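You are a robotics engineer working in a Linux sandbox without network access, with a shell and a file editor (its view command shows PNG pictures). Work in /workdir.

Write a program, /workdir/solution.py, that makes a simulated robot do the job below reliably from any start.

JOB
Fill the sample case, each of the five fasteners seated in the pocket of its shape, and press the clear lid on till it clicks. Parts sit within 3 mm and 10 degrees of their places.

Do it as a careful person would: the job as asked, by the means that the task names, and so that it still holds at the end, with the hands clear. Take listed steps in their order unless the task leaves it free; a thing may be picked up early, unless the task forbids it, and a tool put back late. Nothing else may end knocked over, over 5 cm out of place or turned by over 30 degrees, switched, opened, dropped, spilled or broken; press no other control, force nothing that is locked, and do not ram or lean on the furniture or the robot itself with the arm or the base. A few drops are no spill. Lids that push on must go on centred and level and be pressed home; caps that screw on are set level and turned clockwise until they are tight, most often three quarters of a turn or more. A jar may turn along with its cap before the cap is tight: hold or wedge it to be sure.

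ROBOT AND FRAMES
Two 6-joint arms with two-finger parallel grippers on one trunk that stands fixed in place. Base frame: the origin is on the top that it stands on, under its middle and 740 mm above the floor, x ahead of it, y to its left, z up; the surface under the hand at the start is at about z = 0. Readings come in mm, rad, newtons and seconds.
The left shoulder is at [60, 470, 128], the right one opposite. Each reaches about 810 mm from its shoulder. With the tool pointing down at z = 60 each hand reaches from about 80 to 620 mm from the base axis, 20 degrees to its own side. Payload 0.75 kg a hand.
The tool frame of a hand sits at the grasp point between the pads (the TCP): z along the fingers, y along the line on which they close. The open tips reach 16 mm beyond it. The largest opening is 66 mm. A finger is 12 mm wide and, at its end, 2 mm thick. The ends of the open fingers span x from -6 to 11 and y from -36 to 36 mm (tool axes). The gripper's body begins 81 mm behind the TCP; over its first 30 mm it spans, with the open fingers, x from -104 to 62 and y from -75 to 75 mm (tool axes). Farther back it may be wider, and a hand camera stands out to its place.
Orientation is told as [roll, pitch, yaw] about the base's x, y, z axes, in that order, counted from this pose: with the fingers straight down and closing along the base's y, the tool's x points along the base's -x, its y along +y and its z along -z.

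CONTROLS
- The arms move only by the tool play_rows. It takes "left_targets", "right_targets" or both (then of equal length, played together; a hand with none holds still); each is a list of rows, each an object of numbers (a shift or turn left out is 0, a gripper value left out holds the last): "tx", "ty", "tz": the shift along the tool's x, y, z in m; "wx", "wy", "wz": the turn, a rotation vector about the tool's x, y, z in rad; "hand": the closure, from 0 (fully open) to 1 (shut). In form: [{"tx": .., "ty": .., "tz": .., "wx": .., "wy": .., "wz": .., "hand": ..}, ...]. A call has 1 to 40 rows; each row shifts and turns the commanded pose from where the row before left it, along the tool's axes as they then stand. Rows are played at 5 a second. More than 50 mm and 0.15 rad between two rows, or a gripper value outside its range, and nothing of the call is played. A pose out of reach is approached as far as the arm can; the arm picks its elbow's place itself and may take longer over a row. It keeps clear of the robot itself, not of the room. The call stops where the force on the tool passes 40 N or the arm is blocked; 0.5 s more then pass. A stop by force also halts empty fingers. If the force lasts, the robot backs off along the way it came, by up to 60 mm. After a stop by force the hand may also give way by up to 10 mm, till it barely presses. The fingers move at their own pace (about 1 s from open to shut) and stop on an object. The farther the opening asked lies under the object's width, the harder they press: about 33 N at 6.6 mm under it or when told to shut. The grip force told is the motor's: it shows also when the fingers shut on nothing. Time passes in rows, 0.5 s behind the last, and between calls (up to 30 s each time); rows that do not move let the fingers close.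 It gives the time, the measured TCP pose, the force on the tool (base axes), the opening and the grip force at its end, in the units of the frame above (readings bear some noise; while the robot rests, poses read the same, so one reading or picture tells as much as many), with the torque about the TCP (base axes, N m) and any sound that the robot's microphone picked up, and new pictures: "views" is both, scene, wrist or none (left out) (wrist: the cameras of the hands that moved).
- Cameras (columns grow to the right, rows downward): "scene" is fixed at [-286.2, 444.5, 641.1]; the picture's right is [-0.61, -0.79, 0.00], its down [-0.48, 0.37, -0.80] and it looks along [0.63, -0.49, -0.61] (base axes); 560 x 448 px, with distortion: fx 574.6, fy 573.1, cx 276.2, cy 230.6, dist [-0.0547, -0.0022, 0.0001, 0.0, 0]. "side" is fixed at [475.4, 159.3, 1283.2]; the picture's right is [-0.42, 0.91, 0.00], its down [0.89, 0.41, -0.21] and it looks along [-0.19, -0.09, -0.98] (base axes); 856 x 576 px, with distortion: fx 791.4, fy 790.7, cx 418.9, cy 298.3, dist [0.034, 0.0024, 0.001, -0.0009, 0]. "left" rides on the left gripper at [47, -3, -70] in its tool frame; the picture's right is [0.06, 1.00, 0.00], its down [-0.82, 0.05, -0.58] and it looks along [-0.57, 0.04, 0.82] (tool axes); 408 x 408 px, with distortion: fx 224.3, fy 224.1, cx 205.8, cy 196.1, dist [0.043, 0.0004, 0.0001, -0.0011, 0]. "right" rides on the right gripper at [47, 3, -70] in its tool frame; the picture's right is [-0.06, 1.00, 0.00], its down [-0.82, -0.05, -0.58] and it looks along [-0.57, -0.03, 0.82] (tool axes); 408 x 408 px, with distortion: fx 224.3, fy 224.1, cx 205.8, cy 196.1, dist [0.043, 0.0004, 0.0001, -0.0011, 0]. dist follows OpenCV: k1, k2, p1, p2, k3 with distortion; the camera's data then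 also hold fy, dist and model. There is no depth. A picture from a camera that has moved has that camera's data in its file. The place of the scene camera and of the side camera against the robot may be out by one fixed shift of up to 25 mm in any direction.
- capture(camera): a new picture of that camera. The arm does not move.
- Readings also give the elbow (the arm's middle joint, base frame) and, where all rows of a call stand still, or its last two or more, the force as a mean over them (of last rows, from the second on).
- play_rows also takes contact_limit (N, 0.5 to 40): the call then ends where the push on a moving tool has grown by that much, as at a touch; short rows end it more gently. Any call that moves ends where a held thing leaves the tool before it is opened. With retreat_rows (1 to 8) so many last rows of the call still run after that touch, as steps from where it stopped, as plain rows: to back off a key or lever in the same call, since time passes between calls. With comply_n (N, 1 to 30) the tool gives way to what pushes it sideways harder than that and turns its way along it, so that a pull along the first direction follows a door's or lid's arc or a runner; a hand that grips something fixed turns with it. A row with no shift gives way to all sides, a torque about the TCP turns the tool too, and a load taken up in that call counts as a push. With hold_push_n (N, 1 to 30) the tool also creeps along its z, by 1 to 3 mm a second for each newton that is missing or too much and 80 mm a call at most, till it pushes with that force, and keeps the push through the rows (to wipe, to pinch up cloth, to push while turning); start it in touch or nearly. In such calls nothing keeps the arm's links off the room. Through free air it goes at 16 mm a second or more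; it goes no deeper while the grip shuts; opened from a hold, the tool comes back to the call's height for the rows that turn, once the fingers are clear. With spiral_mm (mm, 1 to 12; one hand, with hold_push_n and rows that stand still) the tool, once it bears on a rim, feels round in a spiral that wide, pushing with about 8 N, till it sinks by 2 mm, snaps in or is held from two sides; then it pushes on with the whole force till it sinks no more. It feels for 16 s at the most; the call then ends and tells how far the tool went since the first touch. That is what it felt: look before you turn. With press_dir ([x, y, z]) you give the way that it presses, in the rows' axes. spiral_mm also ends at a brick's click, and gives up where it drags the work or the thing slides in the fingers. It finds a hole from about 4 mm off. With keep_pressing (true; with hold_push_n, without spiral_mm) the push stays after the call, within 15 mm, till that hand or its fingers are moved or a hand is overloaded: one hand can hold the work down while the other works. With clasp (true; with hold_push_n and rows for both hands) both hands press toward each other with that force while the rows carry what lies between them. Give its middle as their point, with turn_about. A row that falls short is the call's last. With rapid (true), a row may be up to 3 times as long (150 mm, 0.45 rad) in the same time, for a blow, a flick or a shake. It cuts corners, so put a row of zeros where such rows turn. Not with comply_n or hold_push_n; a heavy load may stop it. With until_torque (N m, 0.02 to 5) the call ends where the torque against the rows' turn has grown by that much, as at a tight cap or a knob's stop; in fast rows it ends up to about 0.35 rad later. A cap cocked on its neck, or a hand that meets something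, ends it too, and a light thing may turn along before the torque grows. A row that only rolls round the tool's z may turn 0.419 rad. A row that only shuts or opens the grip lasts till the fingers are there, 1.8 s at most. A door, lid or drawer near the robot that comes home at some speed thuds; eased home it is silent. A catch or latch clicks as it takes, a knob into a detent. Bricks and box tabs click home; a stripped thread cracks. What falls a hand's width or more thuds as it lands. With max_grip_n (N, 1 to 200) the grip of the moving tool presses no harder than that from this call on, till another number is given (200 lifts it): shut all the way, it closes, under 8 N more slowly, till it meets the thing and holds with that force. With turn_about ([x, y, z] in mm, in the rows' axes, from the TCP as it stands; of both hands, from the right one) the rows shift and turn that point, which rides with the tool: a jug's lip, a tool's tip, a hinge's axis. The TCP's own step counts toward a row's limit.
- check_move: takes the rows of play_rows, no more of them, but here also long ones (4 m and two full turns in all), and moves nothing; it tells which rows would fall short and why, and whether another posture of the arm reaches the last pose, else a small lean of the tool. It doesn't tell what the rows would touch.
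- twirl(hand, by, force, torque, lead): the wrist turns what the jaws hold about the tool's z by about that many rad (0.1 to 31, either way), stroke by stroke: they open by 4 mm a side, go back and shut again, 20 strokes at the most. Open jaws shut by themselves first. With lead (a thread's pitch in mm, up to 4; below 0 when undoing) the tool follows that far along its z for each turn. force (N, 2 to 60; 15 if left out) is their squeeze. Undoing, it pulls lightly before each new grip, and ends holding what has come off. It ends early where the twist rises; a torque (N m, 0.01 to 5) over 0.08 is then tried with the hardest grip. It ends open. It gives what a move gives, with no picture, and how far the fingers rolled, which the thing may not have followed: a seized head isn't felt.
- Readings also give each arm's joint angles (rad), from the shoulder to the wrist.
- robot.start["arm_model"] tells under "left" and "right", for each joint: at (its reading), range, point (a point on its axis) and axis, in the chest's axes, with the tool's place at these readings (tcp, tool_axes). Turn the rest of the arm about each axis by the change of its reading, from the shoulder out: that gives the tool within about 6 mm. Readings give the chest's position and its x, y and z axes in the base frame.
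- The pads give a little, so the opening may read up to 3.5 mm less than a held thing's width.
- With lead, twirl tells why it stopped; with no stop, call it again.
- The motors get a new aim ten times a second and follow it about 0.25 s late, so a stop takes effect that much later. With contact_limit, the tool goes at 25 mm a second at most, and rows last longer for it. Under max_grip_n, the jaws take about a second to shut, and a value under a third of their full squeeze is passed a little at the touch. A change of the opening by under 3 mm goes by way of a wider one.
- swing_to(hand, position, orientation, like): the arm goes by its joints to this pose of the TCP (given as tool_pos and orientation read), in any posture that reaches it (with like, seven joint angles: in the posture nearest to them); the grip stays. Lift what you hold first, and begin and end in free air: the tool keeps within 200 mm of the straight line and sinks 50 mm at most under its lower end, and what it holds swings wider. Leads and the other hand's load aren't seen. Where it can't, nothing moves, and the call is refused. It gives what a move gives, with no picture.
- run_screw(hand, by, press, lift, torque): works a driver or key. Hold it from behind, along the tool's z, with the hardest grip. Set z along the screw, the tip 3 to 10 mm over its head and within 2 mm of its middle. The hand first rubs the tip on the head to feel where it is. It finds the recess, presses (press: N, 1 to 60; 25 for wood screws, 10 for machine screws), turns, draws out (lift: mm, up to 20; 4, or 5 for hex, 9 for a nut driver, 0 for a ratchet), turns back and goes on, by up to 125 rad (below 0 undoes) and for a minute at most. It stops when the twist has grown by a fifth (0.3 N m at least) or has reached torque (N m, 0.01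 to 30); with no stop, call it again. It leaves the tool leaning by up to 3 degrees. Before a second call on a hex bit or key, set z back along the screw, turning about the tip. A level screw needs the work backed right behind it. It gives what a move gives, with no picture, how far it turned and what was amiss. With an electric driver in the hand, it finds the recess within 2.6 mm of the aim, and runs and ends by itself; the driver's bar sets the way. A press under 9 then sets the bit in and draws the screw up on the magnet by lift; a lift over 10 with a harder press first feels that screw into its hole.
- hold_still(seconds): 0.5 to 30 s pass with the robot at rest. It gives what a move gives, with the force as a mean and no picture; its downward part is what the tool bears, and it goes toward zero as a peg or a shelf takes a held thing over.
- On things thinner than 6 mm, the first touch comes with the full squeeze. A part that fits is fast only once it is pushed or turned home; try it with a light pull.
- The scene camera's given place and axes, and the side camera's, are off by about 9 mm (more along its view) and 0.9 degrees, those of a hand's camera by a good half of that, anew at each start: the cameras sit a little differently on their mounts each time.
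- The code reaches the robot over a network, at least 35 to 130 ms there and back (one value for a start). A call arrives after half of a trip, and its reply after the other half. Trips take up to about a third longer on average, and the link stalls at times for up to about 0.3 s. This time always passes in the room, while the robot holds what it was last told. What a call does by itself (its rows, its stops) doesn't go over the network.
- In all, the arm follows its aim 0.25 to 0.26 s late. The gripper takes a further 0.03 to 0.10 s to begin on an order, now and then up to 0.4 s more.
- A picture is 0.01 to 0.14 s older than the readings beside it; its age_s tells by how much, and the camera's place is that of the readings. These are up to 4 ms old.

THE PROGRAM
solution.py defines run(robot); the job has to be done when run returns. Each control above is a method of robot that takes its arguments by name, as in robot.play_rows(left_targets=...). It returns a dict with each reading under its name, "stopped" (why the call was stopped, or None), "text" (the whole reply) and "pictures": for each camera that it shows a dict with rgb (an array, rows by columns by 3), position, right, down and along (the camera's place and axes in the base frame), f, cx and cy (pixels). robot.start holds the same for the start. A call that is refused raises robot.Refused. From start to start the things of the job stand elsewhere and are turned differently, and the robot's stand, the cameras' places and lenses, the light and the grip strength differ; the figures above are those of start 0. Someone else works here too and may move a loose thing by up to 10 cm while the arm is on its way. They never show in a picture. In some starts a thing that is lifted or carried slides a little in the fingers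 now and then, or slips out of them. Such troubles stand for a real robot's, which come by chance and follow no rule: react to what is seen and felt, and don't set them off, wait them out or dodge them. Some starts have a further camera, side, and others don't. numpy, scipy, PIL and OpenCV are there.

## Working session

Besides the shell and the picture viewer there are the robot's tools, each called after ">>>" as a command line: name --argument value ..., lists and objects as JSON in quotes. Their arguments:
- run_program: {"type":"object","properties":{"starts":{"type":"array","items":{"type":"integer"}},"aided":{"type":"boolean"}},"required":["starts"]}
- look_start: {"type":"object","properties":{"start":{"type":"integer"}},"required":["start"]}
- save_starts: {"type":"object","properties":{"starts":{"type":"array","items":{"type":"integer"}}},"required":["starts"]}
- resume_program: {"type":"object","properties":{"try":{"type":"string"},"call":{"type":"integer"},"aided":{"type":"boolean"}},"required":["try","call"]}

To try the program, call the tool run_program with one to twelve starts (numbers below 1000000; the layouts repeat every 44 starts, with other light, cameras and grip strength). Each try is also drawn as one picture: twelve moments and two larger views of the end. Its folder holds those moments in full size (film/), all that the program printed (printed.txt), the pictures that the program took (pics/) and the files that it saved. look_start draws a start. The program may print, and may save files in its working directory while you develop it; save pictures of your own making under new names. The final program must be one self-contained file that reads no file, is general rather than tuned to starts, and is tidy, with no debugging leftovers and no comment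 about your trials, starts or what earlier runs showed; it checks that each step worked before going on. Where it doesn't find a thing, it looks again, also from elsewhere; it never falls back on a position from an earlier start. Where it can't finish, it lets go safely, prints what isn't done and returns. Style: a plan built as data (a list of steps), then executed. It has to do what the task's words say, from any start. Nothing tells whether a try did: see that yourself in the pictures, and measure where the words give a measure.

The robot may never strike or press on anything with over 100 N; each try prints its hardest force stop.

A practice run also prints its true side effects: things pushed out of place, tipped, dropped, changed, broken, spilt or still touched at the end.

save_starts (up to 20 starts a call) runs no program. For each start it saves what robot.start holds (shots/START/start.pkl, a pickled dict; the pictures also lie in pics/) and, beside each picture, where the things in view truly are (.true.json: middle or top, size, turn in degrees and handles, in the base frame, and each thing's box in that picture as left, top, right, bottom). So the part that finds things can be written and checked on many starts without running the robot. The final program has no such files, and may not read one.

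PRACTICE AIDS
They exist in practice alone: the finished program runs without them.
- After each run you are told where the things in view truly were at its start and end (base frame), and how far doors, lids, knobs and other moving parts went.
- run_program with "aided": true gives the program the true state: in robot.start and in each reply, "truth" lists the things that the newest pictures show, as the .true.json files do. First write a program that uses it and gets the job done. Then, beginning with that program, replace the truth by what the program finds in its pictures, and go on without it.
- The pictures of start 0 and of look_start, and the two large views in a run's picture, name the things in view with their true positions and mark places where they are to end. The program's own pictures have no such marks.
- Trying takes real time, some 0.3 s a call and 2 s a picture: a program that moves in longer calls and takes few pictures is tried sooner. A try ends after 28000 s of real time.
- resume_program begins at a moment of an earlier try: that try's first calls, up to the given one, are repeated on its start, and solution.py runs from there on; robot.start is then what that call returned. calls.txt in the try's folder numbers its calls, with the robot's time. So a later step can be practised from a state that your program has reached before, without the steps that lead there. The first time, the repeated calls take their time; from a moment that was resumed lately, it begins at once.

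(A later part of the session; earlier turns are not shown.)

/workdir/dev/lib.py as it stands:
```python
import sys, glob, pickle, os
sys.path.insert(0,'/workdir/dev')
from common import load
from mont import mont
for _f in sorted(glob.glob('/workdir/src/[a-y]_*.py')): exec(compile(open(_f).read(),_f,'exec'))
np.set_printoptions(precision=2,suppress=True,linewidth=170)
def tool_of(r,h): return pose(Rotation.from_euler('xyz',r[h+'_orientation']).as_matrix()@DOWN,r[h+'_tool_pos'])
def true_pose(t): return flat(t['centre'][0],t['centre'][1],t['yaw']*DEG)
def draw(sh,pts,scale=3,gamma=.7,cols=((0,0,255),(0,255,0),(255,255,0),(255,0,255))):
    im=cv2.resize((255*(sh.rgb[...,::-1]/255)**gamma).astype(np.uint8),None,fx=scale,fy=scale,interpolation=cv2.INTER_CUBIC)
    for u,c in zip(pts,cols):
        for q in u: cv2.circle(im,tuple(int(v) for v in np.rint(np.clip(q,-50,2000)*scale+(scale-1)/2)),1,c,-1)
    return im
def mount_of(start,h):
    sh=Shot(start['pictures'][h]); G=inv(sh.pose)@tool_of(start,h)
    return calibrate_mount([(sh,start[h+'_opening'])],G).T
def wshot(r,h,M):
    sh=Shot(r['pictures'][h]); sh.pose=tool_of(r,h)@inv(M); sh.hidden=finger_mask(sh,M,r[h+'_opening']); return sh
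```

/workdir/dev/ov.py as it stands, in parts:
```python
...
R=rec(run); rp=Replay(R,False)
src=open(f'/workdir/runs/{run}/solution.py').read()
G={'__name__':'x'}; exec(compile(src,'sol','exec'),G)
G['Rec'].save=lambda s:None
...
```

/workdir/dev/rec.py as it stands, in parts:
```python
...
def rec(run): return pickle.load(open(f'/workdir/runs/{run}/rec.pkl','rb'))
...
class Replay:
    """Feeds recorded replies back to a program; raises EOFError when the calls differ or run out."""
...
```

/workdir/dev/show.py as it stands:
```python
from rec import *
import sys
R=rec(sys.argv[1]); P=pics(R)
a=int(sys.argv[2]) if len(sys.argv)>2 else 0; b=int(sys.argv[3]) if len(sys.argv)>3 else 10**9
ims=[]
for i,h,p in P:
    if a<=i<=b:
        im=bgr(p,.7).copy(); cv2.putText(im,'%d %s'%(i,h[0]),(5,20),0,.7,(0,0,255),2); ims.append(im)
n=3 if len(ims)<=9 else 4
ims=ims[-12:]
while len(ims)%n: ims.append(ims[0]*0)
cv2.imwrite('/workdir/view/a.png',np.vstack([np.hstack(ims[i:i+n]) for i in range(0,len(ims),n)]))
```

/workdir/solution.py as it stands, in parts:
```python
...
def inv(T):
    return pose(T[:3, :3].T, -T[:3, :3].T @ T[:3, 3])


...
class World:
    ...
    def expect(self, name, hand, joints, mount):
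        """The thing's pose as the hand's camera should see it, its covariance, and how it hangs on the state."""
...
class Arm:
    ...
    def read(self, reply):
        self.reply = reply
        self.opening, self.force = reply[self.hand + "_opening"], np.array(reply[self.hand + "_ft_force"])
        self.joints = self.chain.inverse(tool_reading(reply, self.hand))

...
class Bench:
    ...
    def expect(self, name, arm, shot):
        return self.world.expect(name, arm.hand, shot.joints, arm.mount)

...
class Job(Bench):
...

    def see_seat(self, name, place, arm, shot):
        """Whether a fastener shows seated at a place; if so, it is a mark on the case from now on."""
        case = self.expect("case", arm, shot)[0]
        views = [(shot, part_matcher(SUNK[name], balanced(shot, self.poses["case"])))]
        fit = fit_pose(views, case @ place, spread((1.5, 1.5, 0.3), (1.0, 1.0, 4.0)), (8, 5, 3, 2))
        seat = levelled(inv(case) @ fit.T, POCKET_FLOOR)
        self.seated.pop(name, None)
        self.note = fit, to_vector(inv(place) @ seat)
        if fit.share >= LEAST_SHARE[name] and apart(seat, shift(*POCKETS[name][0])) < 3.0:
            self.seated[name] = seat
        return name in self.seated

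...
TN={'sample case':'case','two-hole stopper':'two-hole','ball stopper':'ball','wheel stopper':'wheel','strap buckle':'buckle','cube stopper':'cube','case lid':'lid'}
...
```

```bash
cd /workdir; grep -v sight runs/025_start0/exp.txt | cut -c1-190 | head -50; echo; grep -v sight runs/025_start1/exp.txt | cut -c1-190 | head -90
```

```text
22   find buckle (135,166,-0,120°) (154,166,0,120°) calls 3 buck 1.00/108 buck 1.00/108
23   pick buckle left (154,166,0,120°) lean 10 r 319 t=30
34     opening 48.8 [-0.10 -1.25 -0.26  0.19  0.68  0.31] buck 0.96/132 buck 0.95/131 buck 0.98/187 buck 0.88/142
65     seat buckle True 1.00 [ 0.15  0.93  0.09]
68   find cube (496,225,0,68°) (518,236,0,62°) calls 3 cube 1.00/77 cube 1.00/77
69   pick cube left (518,236,0,62°) lean 20 r 514 t=77
81     opening 17.8 [ 0.23 -0.02 -0.69 -0.02  0.33 -0.24] cube 1.00/77 cube 1.00/77 cube 1.00/108 cube 1.00/72
110     seat cube True 0.97 [ 0.25  0.47 -0.31]
113   find two-hole (429,260,-0,169°) (431,262,0,170°) calls 3 two- 1.00/86 two- 1.00/86
114   pick two-hole left (431,262,0,170°) lean 0 r 425 t=128
125     opening 18.8 [-1.28  0.01  0.20  0.22  0.59  0.51] two- 1.00/111 two- 0.99/110 two- 0.97/150 two- 0.92/93
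157     seat two-hole True 0.80 [-0.51  0.41 -1.27]
161   find ball (339,-117,0,0°) (356,-145,-0,8°) calls 4 ball 1.00/46 ball 1.00/46
168   pick ball right (365,-149,-0,3°) lean 30 r 443 t=193
180     opening 17.2 [-0.35  0.63  0.59 -0.10 -0.11  0.16] ball 0.97/57 ball 0.95/56 ball 0.93/69 ball 1.00/50
229     seat ball True 1.00 [ 0.49 -0.24 -0.48]
233   find wheel (236,337,0,-30°) (254,349,0,-31°) calls 4 whee 1.00/90 whee 1.00/90
234   pick wheel left (254,349,0,-31°) lean 0 r 228 t=265
245     opening 32.8 [ 0.03 -0.32 -0.41 -0.11 -0.28  0.18] whee 1.00/123 whee 1.00/123 whee 0.99/171 whee 0.99/135
279     seat wheel False 0.46 [ 1.06 -0.51 -1.54]
279 >> seat the wheel: the wheel isn't seated
282   find wheel (297,30,15,-101°) (297,30,19,-101°) calls 3 whee 0.96/106 whee 0.99/109
283   pick wheel left (297,30,19,-101°) lean 10 r 500 t=314
287     opening 50.8  whee 0.93/124 whee 0.94/124 whee 0.61/106
287 >> seat the wheel: the wheel isn't where it was
291   find wheel (297,29,18,-101°) (298,29,18,-101°) calls 3 whee 0.98/108 whee 1.00/109
292   pick wheel left (298,29,18,-101°) lean 10 r 501 t=326
296     opening 50.8  whee 0.96/130 whee 0.96/130 whee 0.59/104
296 >> seat the wheel: the wheel isn't where it was
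300   find wheel (298,29,18,-101°) (298,29,19,-101°) calls 3 whee 1.00/109 whee 1.00/108
301   pick wheel left (298,29,18,-101°) lean 10 r 501 t=338
305     opening 50.8  whee 0.96/129 whee 0.96/129 whee 0.55/95
305 >> seat the wheel: the wheel isn't where it was
309   find wheel (298,29,18,-101°) (298,29,18,-101°) calls 3 whee 0.99/108 whee 1.00/108
310   pick wheel left (298,29,18,-101°) lean 10 r 501 t=350
314     opening 50.8  whee 0.98/132 whee 0.96/130 whee 0.57/100
314 >> seat the wheel: the wheel isn't where it was
318   find wheel (298,29,18,-101°) (298,29,18,-101°) calls 3 whee 0.98/108 whee 1.00/110
319   pick wheel left (298,29,18,-101°) lean 10 r 501 t=362
323     opening 50.8  whee 0.96/129 whee 0.96/128 whee 0.59/102
323 >> seat the wheel: the wheel isn't where it was
326     seat buckle True 1.00 [ 0.05 -0.29 -0.26]
326     seat cube True 0.86 [ 0.62  0.02 -0.72]
326     seat two-hole True 1.00 [ 0.51  0.38  0.36]
326     seat ball True 1.00 [-0.60  0.75  0.02]
329   find wheel (298,29,18,-101°) (298,29,18,-101°) calls 3 whee 1.00/101 whee 1.00/100
330   pick wheel left (298,29,18,-101°) lean 10 r 501 t=376
334     opening 50.8  whee 0.98/131 whee 0.98/131 whee 0.55/98
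334 >> check the filling: the wheel isn't where it was
338     seat buckle True 1.00 [ 0.08  0.23 -0.11]

71   find buckle (230,-132,0,135°) None calls 58 buck 0.15/18 buck 0.11/14 buck 0.24/28 buck 0.15/18 buck 0.17/20
71 >> seat the buckle: the buckle is nowhere to be seen
93   find buckle None (276,-142,28,138°) calls 22 buck 0.99/100 buck 0.17/21 buck 0.09/11 buck 0.97/99
93 >> seat the buckle: no way to take the buckle
96   find buckle (276,-142,28,138°) (285,-147,30,139°) calls 3 buck 1.00/125 buck 1.00/124
96 >> seat the buckle: no way to take the buckle
99   find buckle (285,-147,30,139°) (286,-143,30,140°) calls 3 buck 1.00/127 buck 1.00/126
99 >> seat the buckle: no way to take the buckle
102   find buckle (286,-143,30,140°) (286,-141,29,140°) calls 3 buck 1.00/129 buck 0.99/128
102 >> seat the buckle: no way to take the buckle
105   find buckle (286,-141,29,140°) (287,-141,29,140°) calls 3 buck 0.99/128 buck 0.99/127
105 >> seat the buckle: no way to take the buckle
109   find cube (101,315,0,30°) (106,345,-0,35°) calls 4 cube 0.88/64 cube 0.88/64
110   pick cube left (105,345,-0,36°) lean 30 r 133 t=139
121     opening 17.7 [-0.08 -0.71 -0.92 -0.02 -0.08 -0.44] cube 1.00/69 cube 1.00/69 cube 0.99/91 cube 0.98/56
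155     seat cube True 0.78 [ 0.42 -0.61 -1.27]
165   find two-hole (396,-131,0,105°) (431,-150,0,104°) calls 10 two- 0.36/28 two- 0.36/27 two- 0.94/88 two- 0.95/89 two- 0.94/88
172   find case (250,120,0,173°) (229,143,-0,172°) calls 4 case 0.95/229 case 0.55/116 case 0.95/229
174   pick two-hole right (433,-144,0,99°) lean 0 r 496 t=211
176     opening 66.0  two- 0.34/31 two- 0.31/28 two- 0.38/34
176 >> seat the two-hole: the two-hole isn't where it was
179   find two-hole (433,-144,0,99°) (439,-145,0,102°) calls 3 two- 0.67/59 two- 0.56/49 two- 0.64/56
180   pick two-hole right (439,-145,0,102°) lean 0 r 499 t=218
182     opening 66.0  two- 0.44/41 two- 0.28/26 two- 0.32/30
182 >> seat the two-hole: the two-hole isn't where it was
191   find two-hole (439,-145,0,102°) (435,-146,0,96°) calls 9 two- 0.62/55 two- 0.60/53 two- 0.82/77 two- 0.78/73
192   pick two-hole right (435,-145,0,96°) lean 10 r 496 t=236
194     opening 66.0  two- 0.43/40 two- 0.34/32 two- 0.32/30
194 >> seat the two-hole: the two-hole isn't where it was
214   find two-hole (435,-145,0,96°) (440,-149,0,102°) calls 20 two- 0.36/31 two- 0.40/34 two- 0.71/54 two- 0.63/48 two- 0.67/51
215   pick two-hole right (440,-149,0,102°) lean 10 r 498 t=271
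217     opening 66.0  two- 0.42/39 two- 0.40/37 two- 0.36/33
217 >> seat the two-hole: the two-hole isn't where it was
237   find two-hole (440,-149,0,102°) (439,-148,0,98°) calls 20 two- 0.33/28 two- 0.45/38 two- 0.66/51 two- 0.62/48 two- 0.71/55
238   pick two-hole right (439,-148,0,98°) lean 10 r 498 t=307
240     opening 66.0  two- 0.42/39 two- 0.40/37 two- 0.39/36
240 >> seat the two-hole: the two-hole isn't where it was
260   find two-hole (439,-148,0,98°) (439,-147,0,99°) calls 20 two- 0.43/36 two- 0.30/25 two- 0.47/39 two- 0.70/54 two- 0.70/54
261   pick two-hole right (439,-147,0,99°) lean 10 r 498 t=344
263     opening 66.0  two- 0.42/39 two- 0.42/39 two- 0.39/36
263 >> seat the two-hole: the two-hole isn't where it was
267   find ball (298,323,0,0°) (298,359,-0,16°) calls 4 ball 1.00/52 ball 1.00/52
268   pick ball left (298,359,-0,16°) lean 0 r 263 t=356
280     opening 17.1 [ 0.12 -0.07  0.44 -0.02  0.67 -0.08] ball 1.00/61 ball 1.00/61 ball 1.00/66 ball 0.98/43
311     seat ball True 1.00 [ 0.08 -0.58 -0.48]
314   find wheel (179,14,0,-113°) (209,28,0,-112°) calls 3 whee 1.00/101 whee 1.00/101
315   pick wheel left (209,28,0,-112°) lean 0 r 466 t=405
325     opening 32.7 [-0.00  0.31 -0.54  0.21 -0.12  0.11] whee 0.66/29 whee 0.49/22 whee 0.20/9 whee 0.97/109 whee 0.97/145 whee 0.97/108
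368     seat wheel False 0.57 [-0.35  0.92  0.05]
368 >> seat the wheel: the wheel isn't seated
371   find wheel (169,177,15,172°) (169,176,19,172°) calls 3 whee 0.99/103 whee 1.00/104
372   pick wheel left (169,176,19,172°) lean 0 r 314 t=464
383     opening 33.0 [-0.40  0.06 -1.32  0.43  0.38  0.81] whee 0.71/80 whee 0.71/80 whee 0.71/104 whee 0.72/81
413     seat wheel False 0.55 [ 0.25  0.22 -0.84]
413 >> seat the wheel: the wheel isn't seated
416   find wheel (169,178,15,172°) (169,178,19,171°) calls 3 whee 1.00/105 whee 1.00/104
417   pick wheel left (169,178,19,171°) lean 0 r 311 t=505
428     opening 32.7 [-2.24 -1.02 -0.02  0.01 -0.28  0.46] whee 0.76/86 whee 0.73/83 whee 0.86/125 whee 0.73/84
439   find case (226,143,-0,171°) (224,146,-0,171°) calls 3 case 0.95/242 case 0.50/117 case 0.94/242
439 >> seat the wheel: the case isn't where it was
485   set down wheel (169,273,0,-119°)
485 >> seat the wheel: the wheel has shifted in the hand
489   find wheel (169,273,0,-119°) (170,272,0,-119°) calls 3 whee 1.00/95 whee 1.00/95
490   pick wheel left (170,272,0,-119°) lean 0 r 226 t=581
501     opening 32.7 [ 0.08  0.58 -1.16  0.14  0.10  0.07] whee 0.97/111 whee 0.97/111 whee 0.95/142 whee 0.95/105
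533     seat wheel True 0.96 [ 0.65 -0.67 -0.08]
591   find buckle (281,-143,20,137°) None calls 55 buck 0.40/42 buck 0.40/43 buck 0.37/38 buck 0.47/47 buck 0.40/40
591 >> check the filling: the buckle is nowhere to be seen
629   find buckle None None calls 34 buck 0.40/41 buck 0.46/47 buck 0.43/43
629 >> check the filling: the buckle is nowhere to be seen
667   find buckle None None calls 34 buck 0.37/38 buck 0.41/39
667 >> check the filling: the buckle is nowhere to be seen
705   find buckle None None calls 34 buck 0.36/37 buck 0.40/40
705 >> check the filling: the buckle is nowhere to be seen
743   find buckle None None calls 34 buck 0.40/41 buck 0.37/37 buck 0.39/39
743 >> check the filling: the buckle is nowhere to be seen
781   find buckle None None calls 34 buck 0.37/38 buck 0.49/49
781 >> check the filling: the buckle is nowhere to be seen
782 >> Not done: seat the buckle; seat the two-hole; check the filling; press the lid on
782 cpu 61
```

```bash
cd /workdir; grep -v sight runs/025_start5/exp.txt | cut -c1-190; grep seat runs/025_start3/exp.txt
```

```text
16   find buckle (568,4,0,15°) (517,9,-0,19°) calls 3 buck 0.94/116 buck 0.35/43 buck 0.15/22 buck 0.94/117
17   pick buckle left (517,9,-0,19°) lean 30 r 649 t=25
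29     opening 49.0 [-0.13 -1.76  0.54 -0.21 -0.08  0.31] buck 0.96/158 buck 0.97/159 buck 0.95/168 buck 0.91/117
55     seat buckle True 0.91 [ 0.31  0.40  0.06]
58   find cube (408,237,35,37°) (384,226,-0,40°) calls 3 cube 1.00/64 cube 1.00/64
59   pick cube left (384,226,-0,40°) lean 0 r 405 t=64
69     opening 17.9 [ 0.47  0.19 -1.36  0.04 -0.65  0.03] cube 1.00/84 cube 1.00/84 cube 1.00/103 cube 1.00/65
96     seat cube True 0.93 [-0.72 -0.24 -0.20]
99   find two-hole (277,228,-0,66°) (277,227,-0,67°) calls 3 two- 1.00/85 two- 1.00/85
100   pick two-hole left (277,227,-0,67°) lean 0 r 326 t=111
111     opening 18.8 [ 1.42  0.16 -0.57  0.01 -0.20 -0.18] two- 0.94/96 two- 0.93/95 two- 0.96/130 two- 0.95/80
140     seat two-hole False 0.63 [ 0.92 -3.00  2.22]
140 >> seat the two-hole: the two-hole isn't seated
143   find two-hole (148,-7,15,-20°) (149,-10,21,-19°) calls 3 two- 1.00/105 two- 1.00/105
144   pick two-hole left (149,-10,21,-19°) lean 0 r 488 t=158
157     opening 37.0  two- 0.74/79 two- 0.73/77 two- 0.79/100 two- 0.50/41
157 >> seat the two-hole: the fingers missed the two-hole
160   find two-hole (151,-11,19,-19°) (147,-10,15,-17°) calls 3 two- 0.92/89 two- 0.92/89
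161   pick two-hole left (147,-10,15,-17°) lean 0 r 488 t=180
172     opening 19.0 [-1.08 -0.24 -1.29 -0.12 -0.35 -2.55] two- 0.83/86 two- 0.74/76 two- 0.79/108 two- 0.81/70
231     seat two-hole True 0.68 [ 0.27 -0.90 -0.74]
234   find ball (323,176,-0,-18°) (322,176,-0,-18°) calls 3 ball 1.00/54 ball 1.00/54
235   pick ball left (322,176,-0,-18°) lean 10 r 394 t=249
239     opening 35.8  ball 1.00/59 ball 1.00/59 ball 0.00/0
239 >> seat the ball: the ball isn't where it was
243   find ball (323,176,-0,-20°) (357,247,-0,-21°) calls 3 ball 1.00/44 ball 1.00/44
244   pick ball left (357,247,-0,-21°) lean 10 r 371 t=257
255     opening 17.4 [-0.30  0.03 -0.63  0.01 -0.02 -0.14] ball 1.00/60 ball 1.00/60 ball 1.00/73 ball 0.73/33
293     seat ball True 0.95 [ 0.65  0.14 -0.09]
296   find wheel (165,379,-0,23°) (164,338,0,19°) calls 3 whee 0.70/74 whee 0.70/74
297   pick wheel left (164,338,0,19°) lean 20 r 168 t=308
308     opening 32.8 [-0.22  0.56 -0.49  0.13  0.25  0.30] whee 1.00/101 whee 1.00/101 whee 1.00/140 whee 0.96/106
330   set down wheel (189,314,0,150°)
333   find wheel (189,314,0,150°) (188,314,0,150°) calls 3 whee 1.00/88 whee 1.00/88
334   pick wheel left (188,314,0,150°) lean 20 r 201 t=353
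344     opening 32.8 [-0.30  1.76 -0.81  0.78  0.19  0.08] whee 1.00/93 whee 1.00/93 whee 0.92/125 whee 0.95/100
372     seat wheel True 0.99 [-0.45  0.74 -0.01]
375     seat buckle True 1.00 [-0.56  0.54  0.14]
375     seat cube True 0.96 [ 0.98 -0.03 -0.31]
375     seat two-hole True 1.00 [ 0.45  0.48 -1.25]
375     seat ball True 1.00 [ 0.25  0.62  0.04]
375     seat wheel True 1.00 [-0.17  0.04  0.54]
378     seat buckle True 0.86 [-0.29 -0.08 -0.25]
378     seat cube True 1.00 [ 1.08  0.20  0.26]
378     seat two-hole False 0.61 [ 0.16  0.34  0.47]
381   find two-hole (147,-6,15,158°) (148,-6,21,160°) calls 3 two- 1.00/88 two- 1.00/88
382   pick two-hole left (148,-6,21,160°) lean 0 r 484 t=408
398     opening 37.0  two- 0.74/70 two- 0.63/59 two- 0.84/110 two- 0.57/47
398 >> check the filling: the fingers missed the two-hole
401     seat buckle True 1.00 [ 0.97 -1.46  0.34]
401     seat cube True 0.86 [-1.11  0.40  0.10]
404   find two-hole (149,-6,19,161°) (147,-7,17,162°) calls 3 two- 0.91/78 two- 0.91/78
405   pick two-hole left (147,-7,17,162°) lean 0 r 485 t=437
416     opening 18.8 [ 0.72  0.13 -0.94  0.26  1.01 -0.82] two- 0.80/74 two- 0.79/73 two- 0.85/111 two- 0.68/57
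447     seat two-hole False 0.65 [-0.07  0.47 -1.22]
447 >> check the filling: the two-hole isn't seated
450     seat buckle True 1.00 [-0.03  1.35 -0.37]
450     seat cube True 1.00 [-0.55 -0.42 -0.32]
453   find two-hole (147,-5,15,-21°) (148,-5,20,-21°) calls 3 two- 1.00/94 two- 1.00/94
454   pick two-hole left (148,-5,20,-21°) lean 0 r 483 t=487
468     opening 37.0  two- 0.77/72 two- 0.77/72 two- 0.84/109 two- 0.58/49
468 >> check the filling: the fingers missed the two-hole
471     seat buckle True 1.00 [-0.08  0.11 -0.19]
471     seat cube True 0.83 [ 0.08 -0.25  0.32]
474   find two-hole (149,-5,19,-20°) (147,-4,17,-19°) calls 3 two- 0.81/70 two- 0.81/70
475   pick two-hole left (147,-4,17,-19°) lean 0 r 482 t=513
491     opening 37.0  two- 0.75/70 two- 0.79/73 two- 0.85/112 two- 0.54/39
491 >> check the filling: the fingers missed the two-hole
494     seat buckle True 1.00 [ 0.06 -2.03  0.35]
494     seat cube True 0.81 [-0.13  1.19 -0.42]
497   find two-hole (147,-7,18,-20°) (146,-7,15,-18°) calls 3 two- 0.97/83 two- 0.98/84
498   pick two-hole left (146,-7,15,-18°) lean 0 r 484 t=536
508     opening 18.8 [-1.57 -0.12 -1.17 -0.17 -0.40  0.21] two- 0.90/84 two- 0.75/68 two- 0.76/101 two- 0.75/62
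533     seat two-hole True 0.69 [ 0.25 -0.25 -1.79]
533 >> check the filling: the two-hole had to be seated again
536     seat buckle True 1.00 [ 0.19  2.04 -0.42]
536     seat cube True 0.98 [-0.11 -0.87  0.10]
536     seat two-hole True 0.92 [-0.02 -0.11 -0.82]
536     seat ball True 1.00 [-0.17 -0.68 -0.07]
536     seat wheel True 1.00 [ 0.61 -0.21 -0.38]
539     seat buckle True 1.00 [ 0.58  0.04  0.31]
539     seat cube True 1.00 [ 0.95 -0.32  1.45]
539     seat two-hole True 0.91 [-0.21  0.02  2.04]
539     seat ball True 1.00 [ 0.31  0.30 -0.14]
539     seat wheel True 1.00 [-0.58  0.22  0.34]
542   find lid (495,149,0,87°) (495,149,0,87°) calls 3 lid 0.96/222 lid 0.96/221
543   pick lid left (495,149,0,87°) lean 10 r 540 t=589
554     opening 13.4 [-0.11  0.49  1.18  0.61  0.17  0.25] lid 0.91/309 lid 0.91/309 lid 0.89/253 lid 0.91/174
591   ! ['heard: snap'] [209.43 -2.08 63.24] [-2.80  6.30 18.80]
596 >> The case is filled and its lid has clicked home.
596 cpu 45
65     seat buckle True 1.00 [ 0.43 -1.40 -0.23]
109     seat cube True 0.94 [ 0.29  0.36 -1.26]
157     seat two-hole True 1.00 [ 0.57  0.15 -0.99]
196     seat ball True 1.00 [ 0.30  1.08  0.06]
234     seat wheel True 0.80 [ 0.21  0.13  0.01]
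237     seat buckle True 1.00 [ 0.36  2.85 -0.03]
237     seat cube True 0.90 [-1.47  0.12 -0.50]
237     seat two-hole True 1.00 [ 0.18  0.96 -0.75]
237     seat ball True 1.00 [ 0.25  0.77  0.00]
237     seat wheel True 0.92 [ 0.83  1.15  0.62]
240     seat buckle True 1.00 [-0.05 -0.32 -0.30]
240     seat cube True 0.98 [ 0.48  0.16  0.14]
240     seat two-hole True 1.00 [-0.25 -0.33 -0.54]
240     seat ball True 1.00 [-0.11 -0.52  0.05]
240     seat wheel True 0.99 [-0.38 -0.41  0.67]
```

```bash
cd /workdir/dev; python3 show.py 025_start1 1 22; cp ../view/a.png ../view/b.png; python3 show.py 025_start1 156 194
```

```text
(no output)
```

View /workdir/view/b.png

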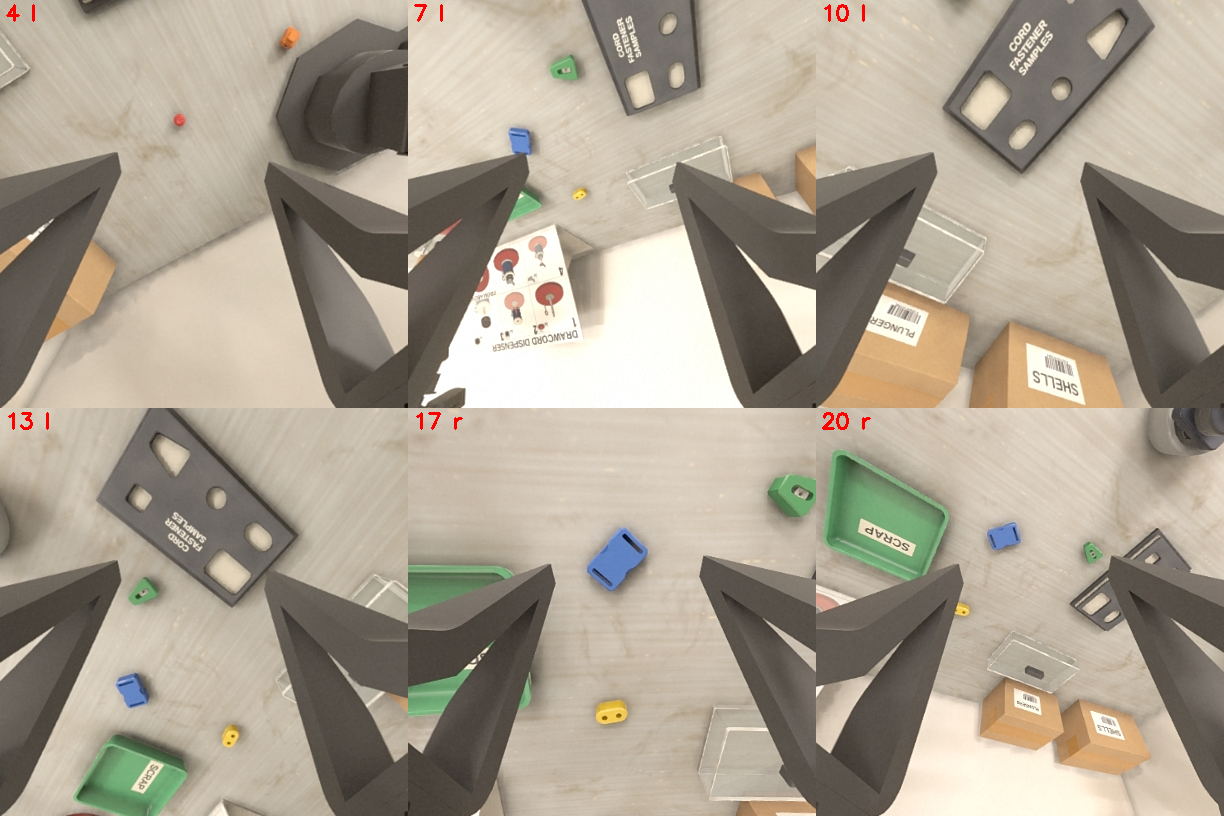

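View /workdir/view/a.png

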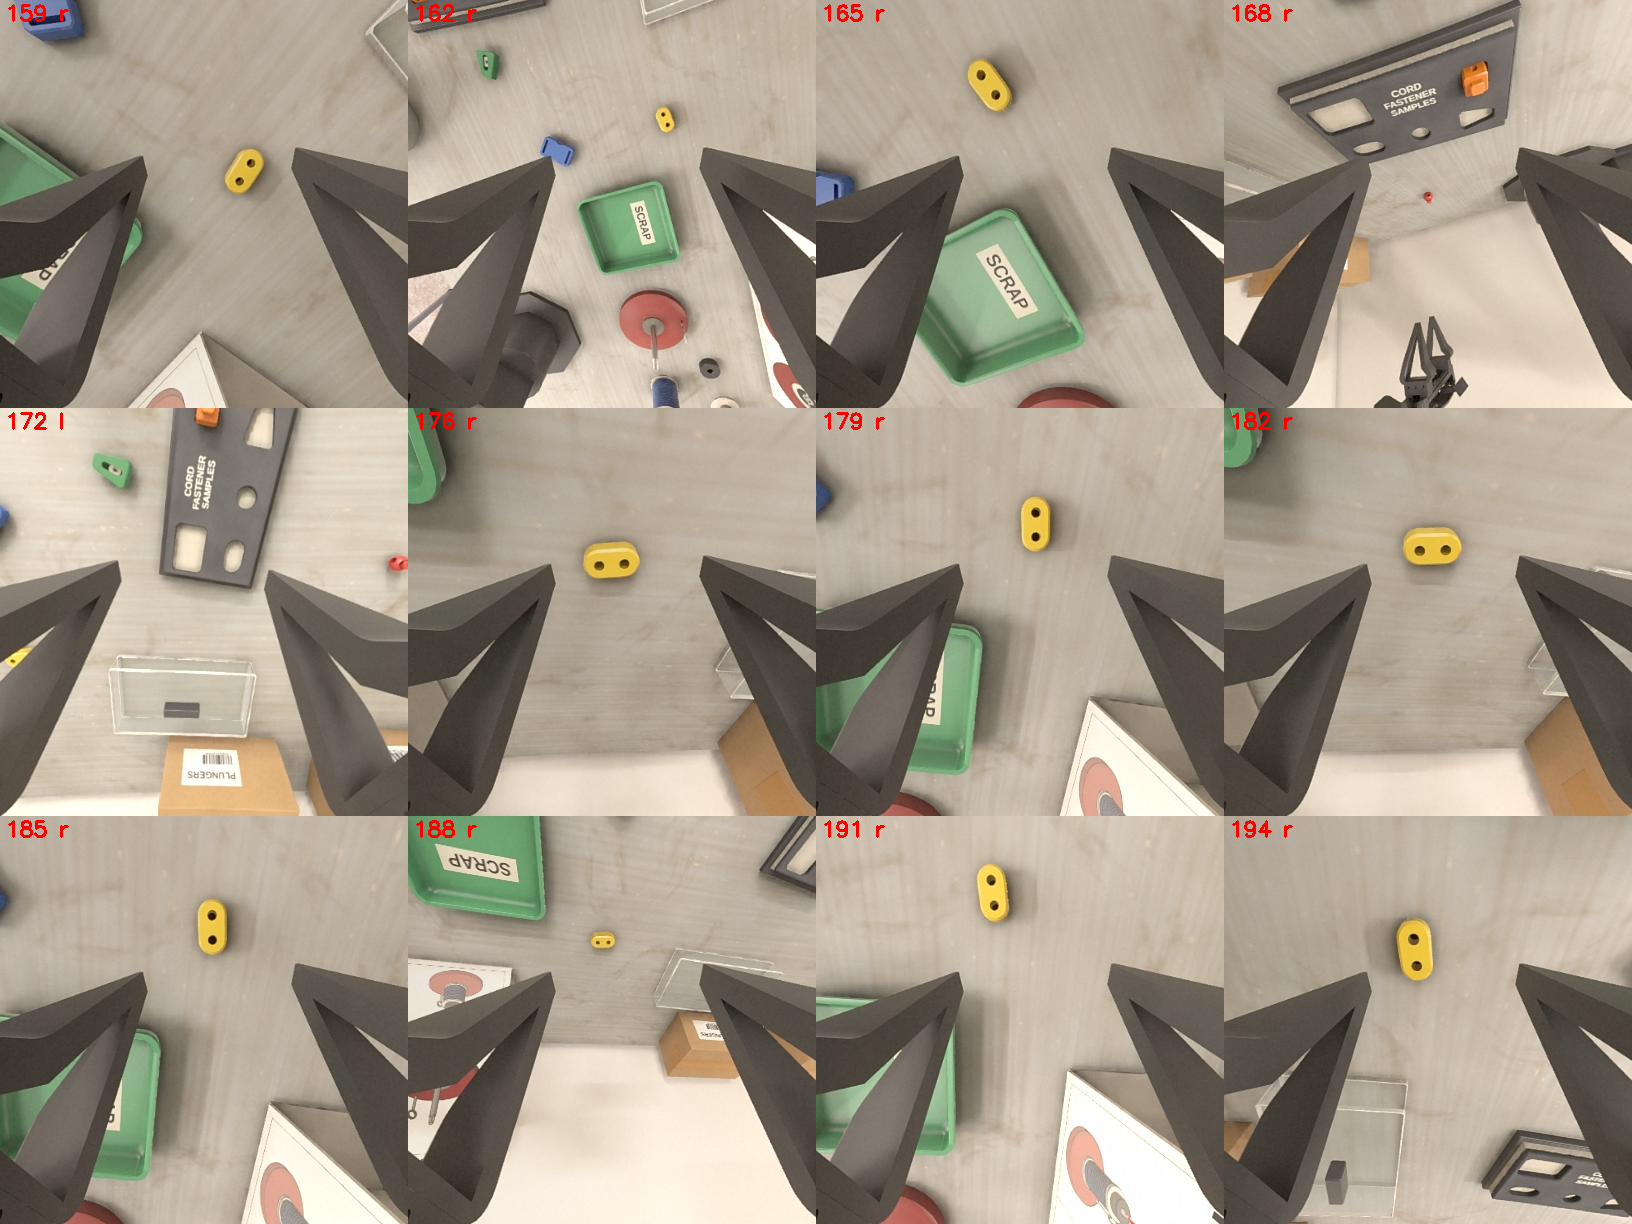

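```bash
cd /workdir/dev; cat > rp.py <<'E'
from rec import *
def replay(run,patch):
    """Runs a run's own solution.py on its recorded replies; patch(G,rp) may hook into it."""
    R=rec(run); rp=Replay(R,False)
    G={'__name__':'x'}; exec(compile(open(f'/workdir/runs/{run}/solution.py').read(),'sol','exec'),G)
    G['print']=lambda *a,**k:None
    patch(G,rp); os.chdir('/tmp')
    try: G['_run'](rp)
    except EOFError as e: print(run,e)
    return R
def hook(cls,name):
    def deco(f):
        o=getattr(cls,name); setattr(cls,name,lambda *a,**k:f(o,*a,**k))
    return deco
def truth_at(R,i):
    out={}
    for r in [R['start']]+[r for n,k,r in R['log'][:i] if isinstance(r,dict)]:
        for t in r.get('truth') or []:
            if t['name'] in TN: out[TN[t['name']]]=t
    return out
E
cat > t44.py <<'E'
from rp import *
data=[]
for run in ('025_start0','025_start1','025_start3','025_start5'):
    def patch(G,rp):
        @hook(G['Bench'],'tune')
        def _(o,J,arm):
            print(run,rp.i,{n:T[:3,3].round().tolist() for n,T in J.poses.items() if n in('lid','buckle')}); o(J,arm)
        @hook(G['Job'],'see_seat')
        def _(o,J,name,place,arm,shot):
            tr=truth_at(rec(run) if 0 else dict(start=rp.start,log=rp.log),rp.i)
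            data.append(dict(run=run,i=rp.i,name=name,place=place,case=J.expect('case',arm,shot)[0],shot=dict(shot.__dict__),around=J.poses['case'],truth=inv(true_pose(tr['case']))@true_pose(tr[name]),z=tr[name]['centre'][2]))
            return o(J,name,place,arm,shot)
    replay(run,patch)
pickle.dump(data,open('/workdir/dev/seats.pkl','wb')); print(len(data))
E
time python3 t44.py
```

```text
025_start0 13 {'lid': [459.0, 105.0, 0.0], 'buckle': [135.0, 166.0, -0.0]}
025_start0 161 {'lid': [459.0, 105.0, 0.0], 'buckle': [377.0, 146.0, 15.0]}
025_start1 7 {'lid': [320.0, -181.0, 0.0], 'buckle': [230.0, -132.0, 0.0]}
025_start1 165 {'lid': [320.0, -181.0, 0.0], 'buckle': [288.0, -149.0, 26.0]}
025_start3 6 {'lid': [630.0, 564.0, 0.0], 'buckle': [369.0, -51.0, 0.0]}
025_start5 7 {'lid': [477.0, 187.0, 0.0], 'buckle': [568.0, 4.0, 0.0]}
83
real	3m17.426s
user	3m10.924s
sys	0m1.954s
```

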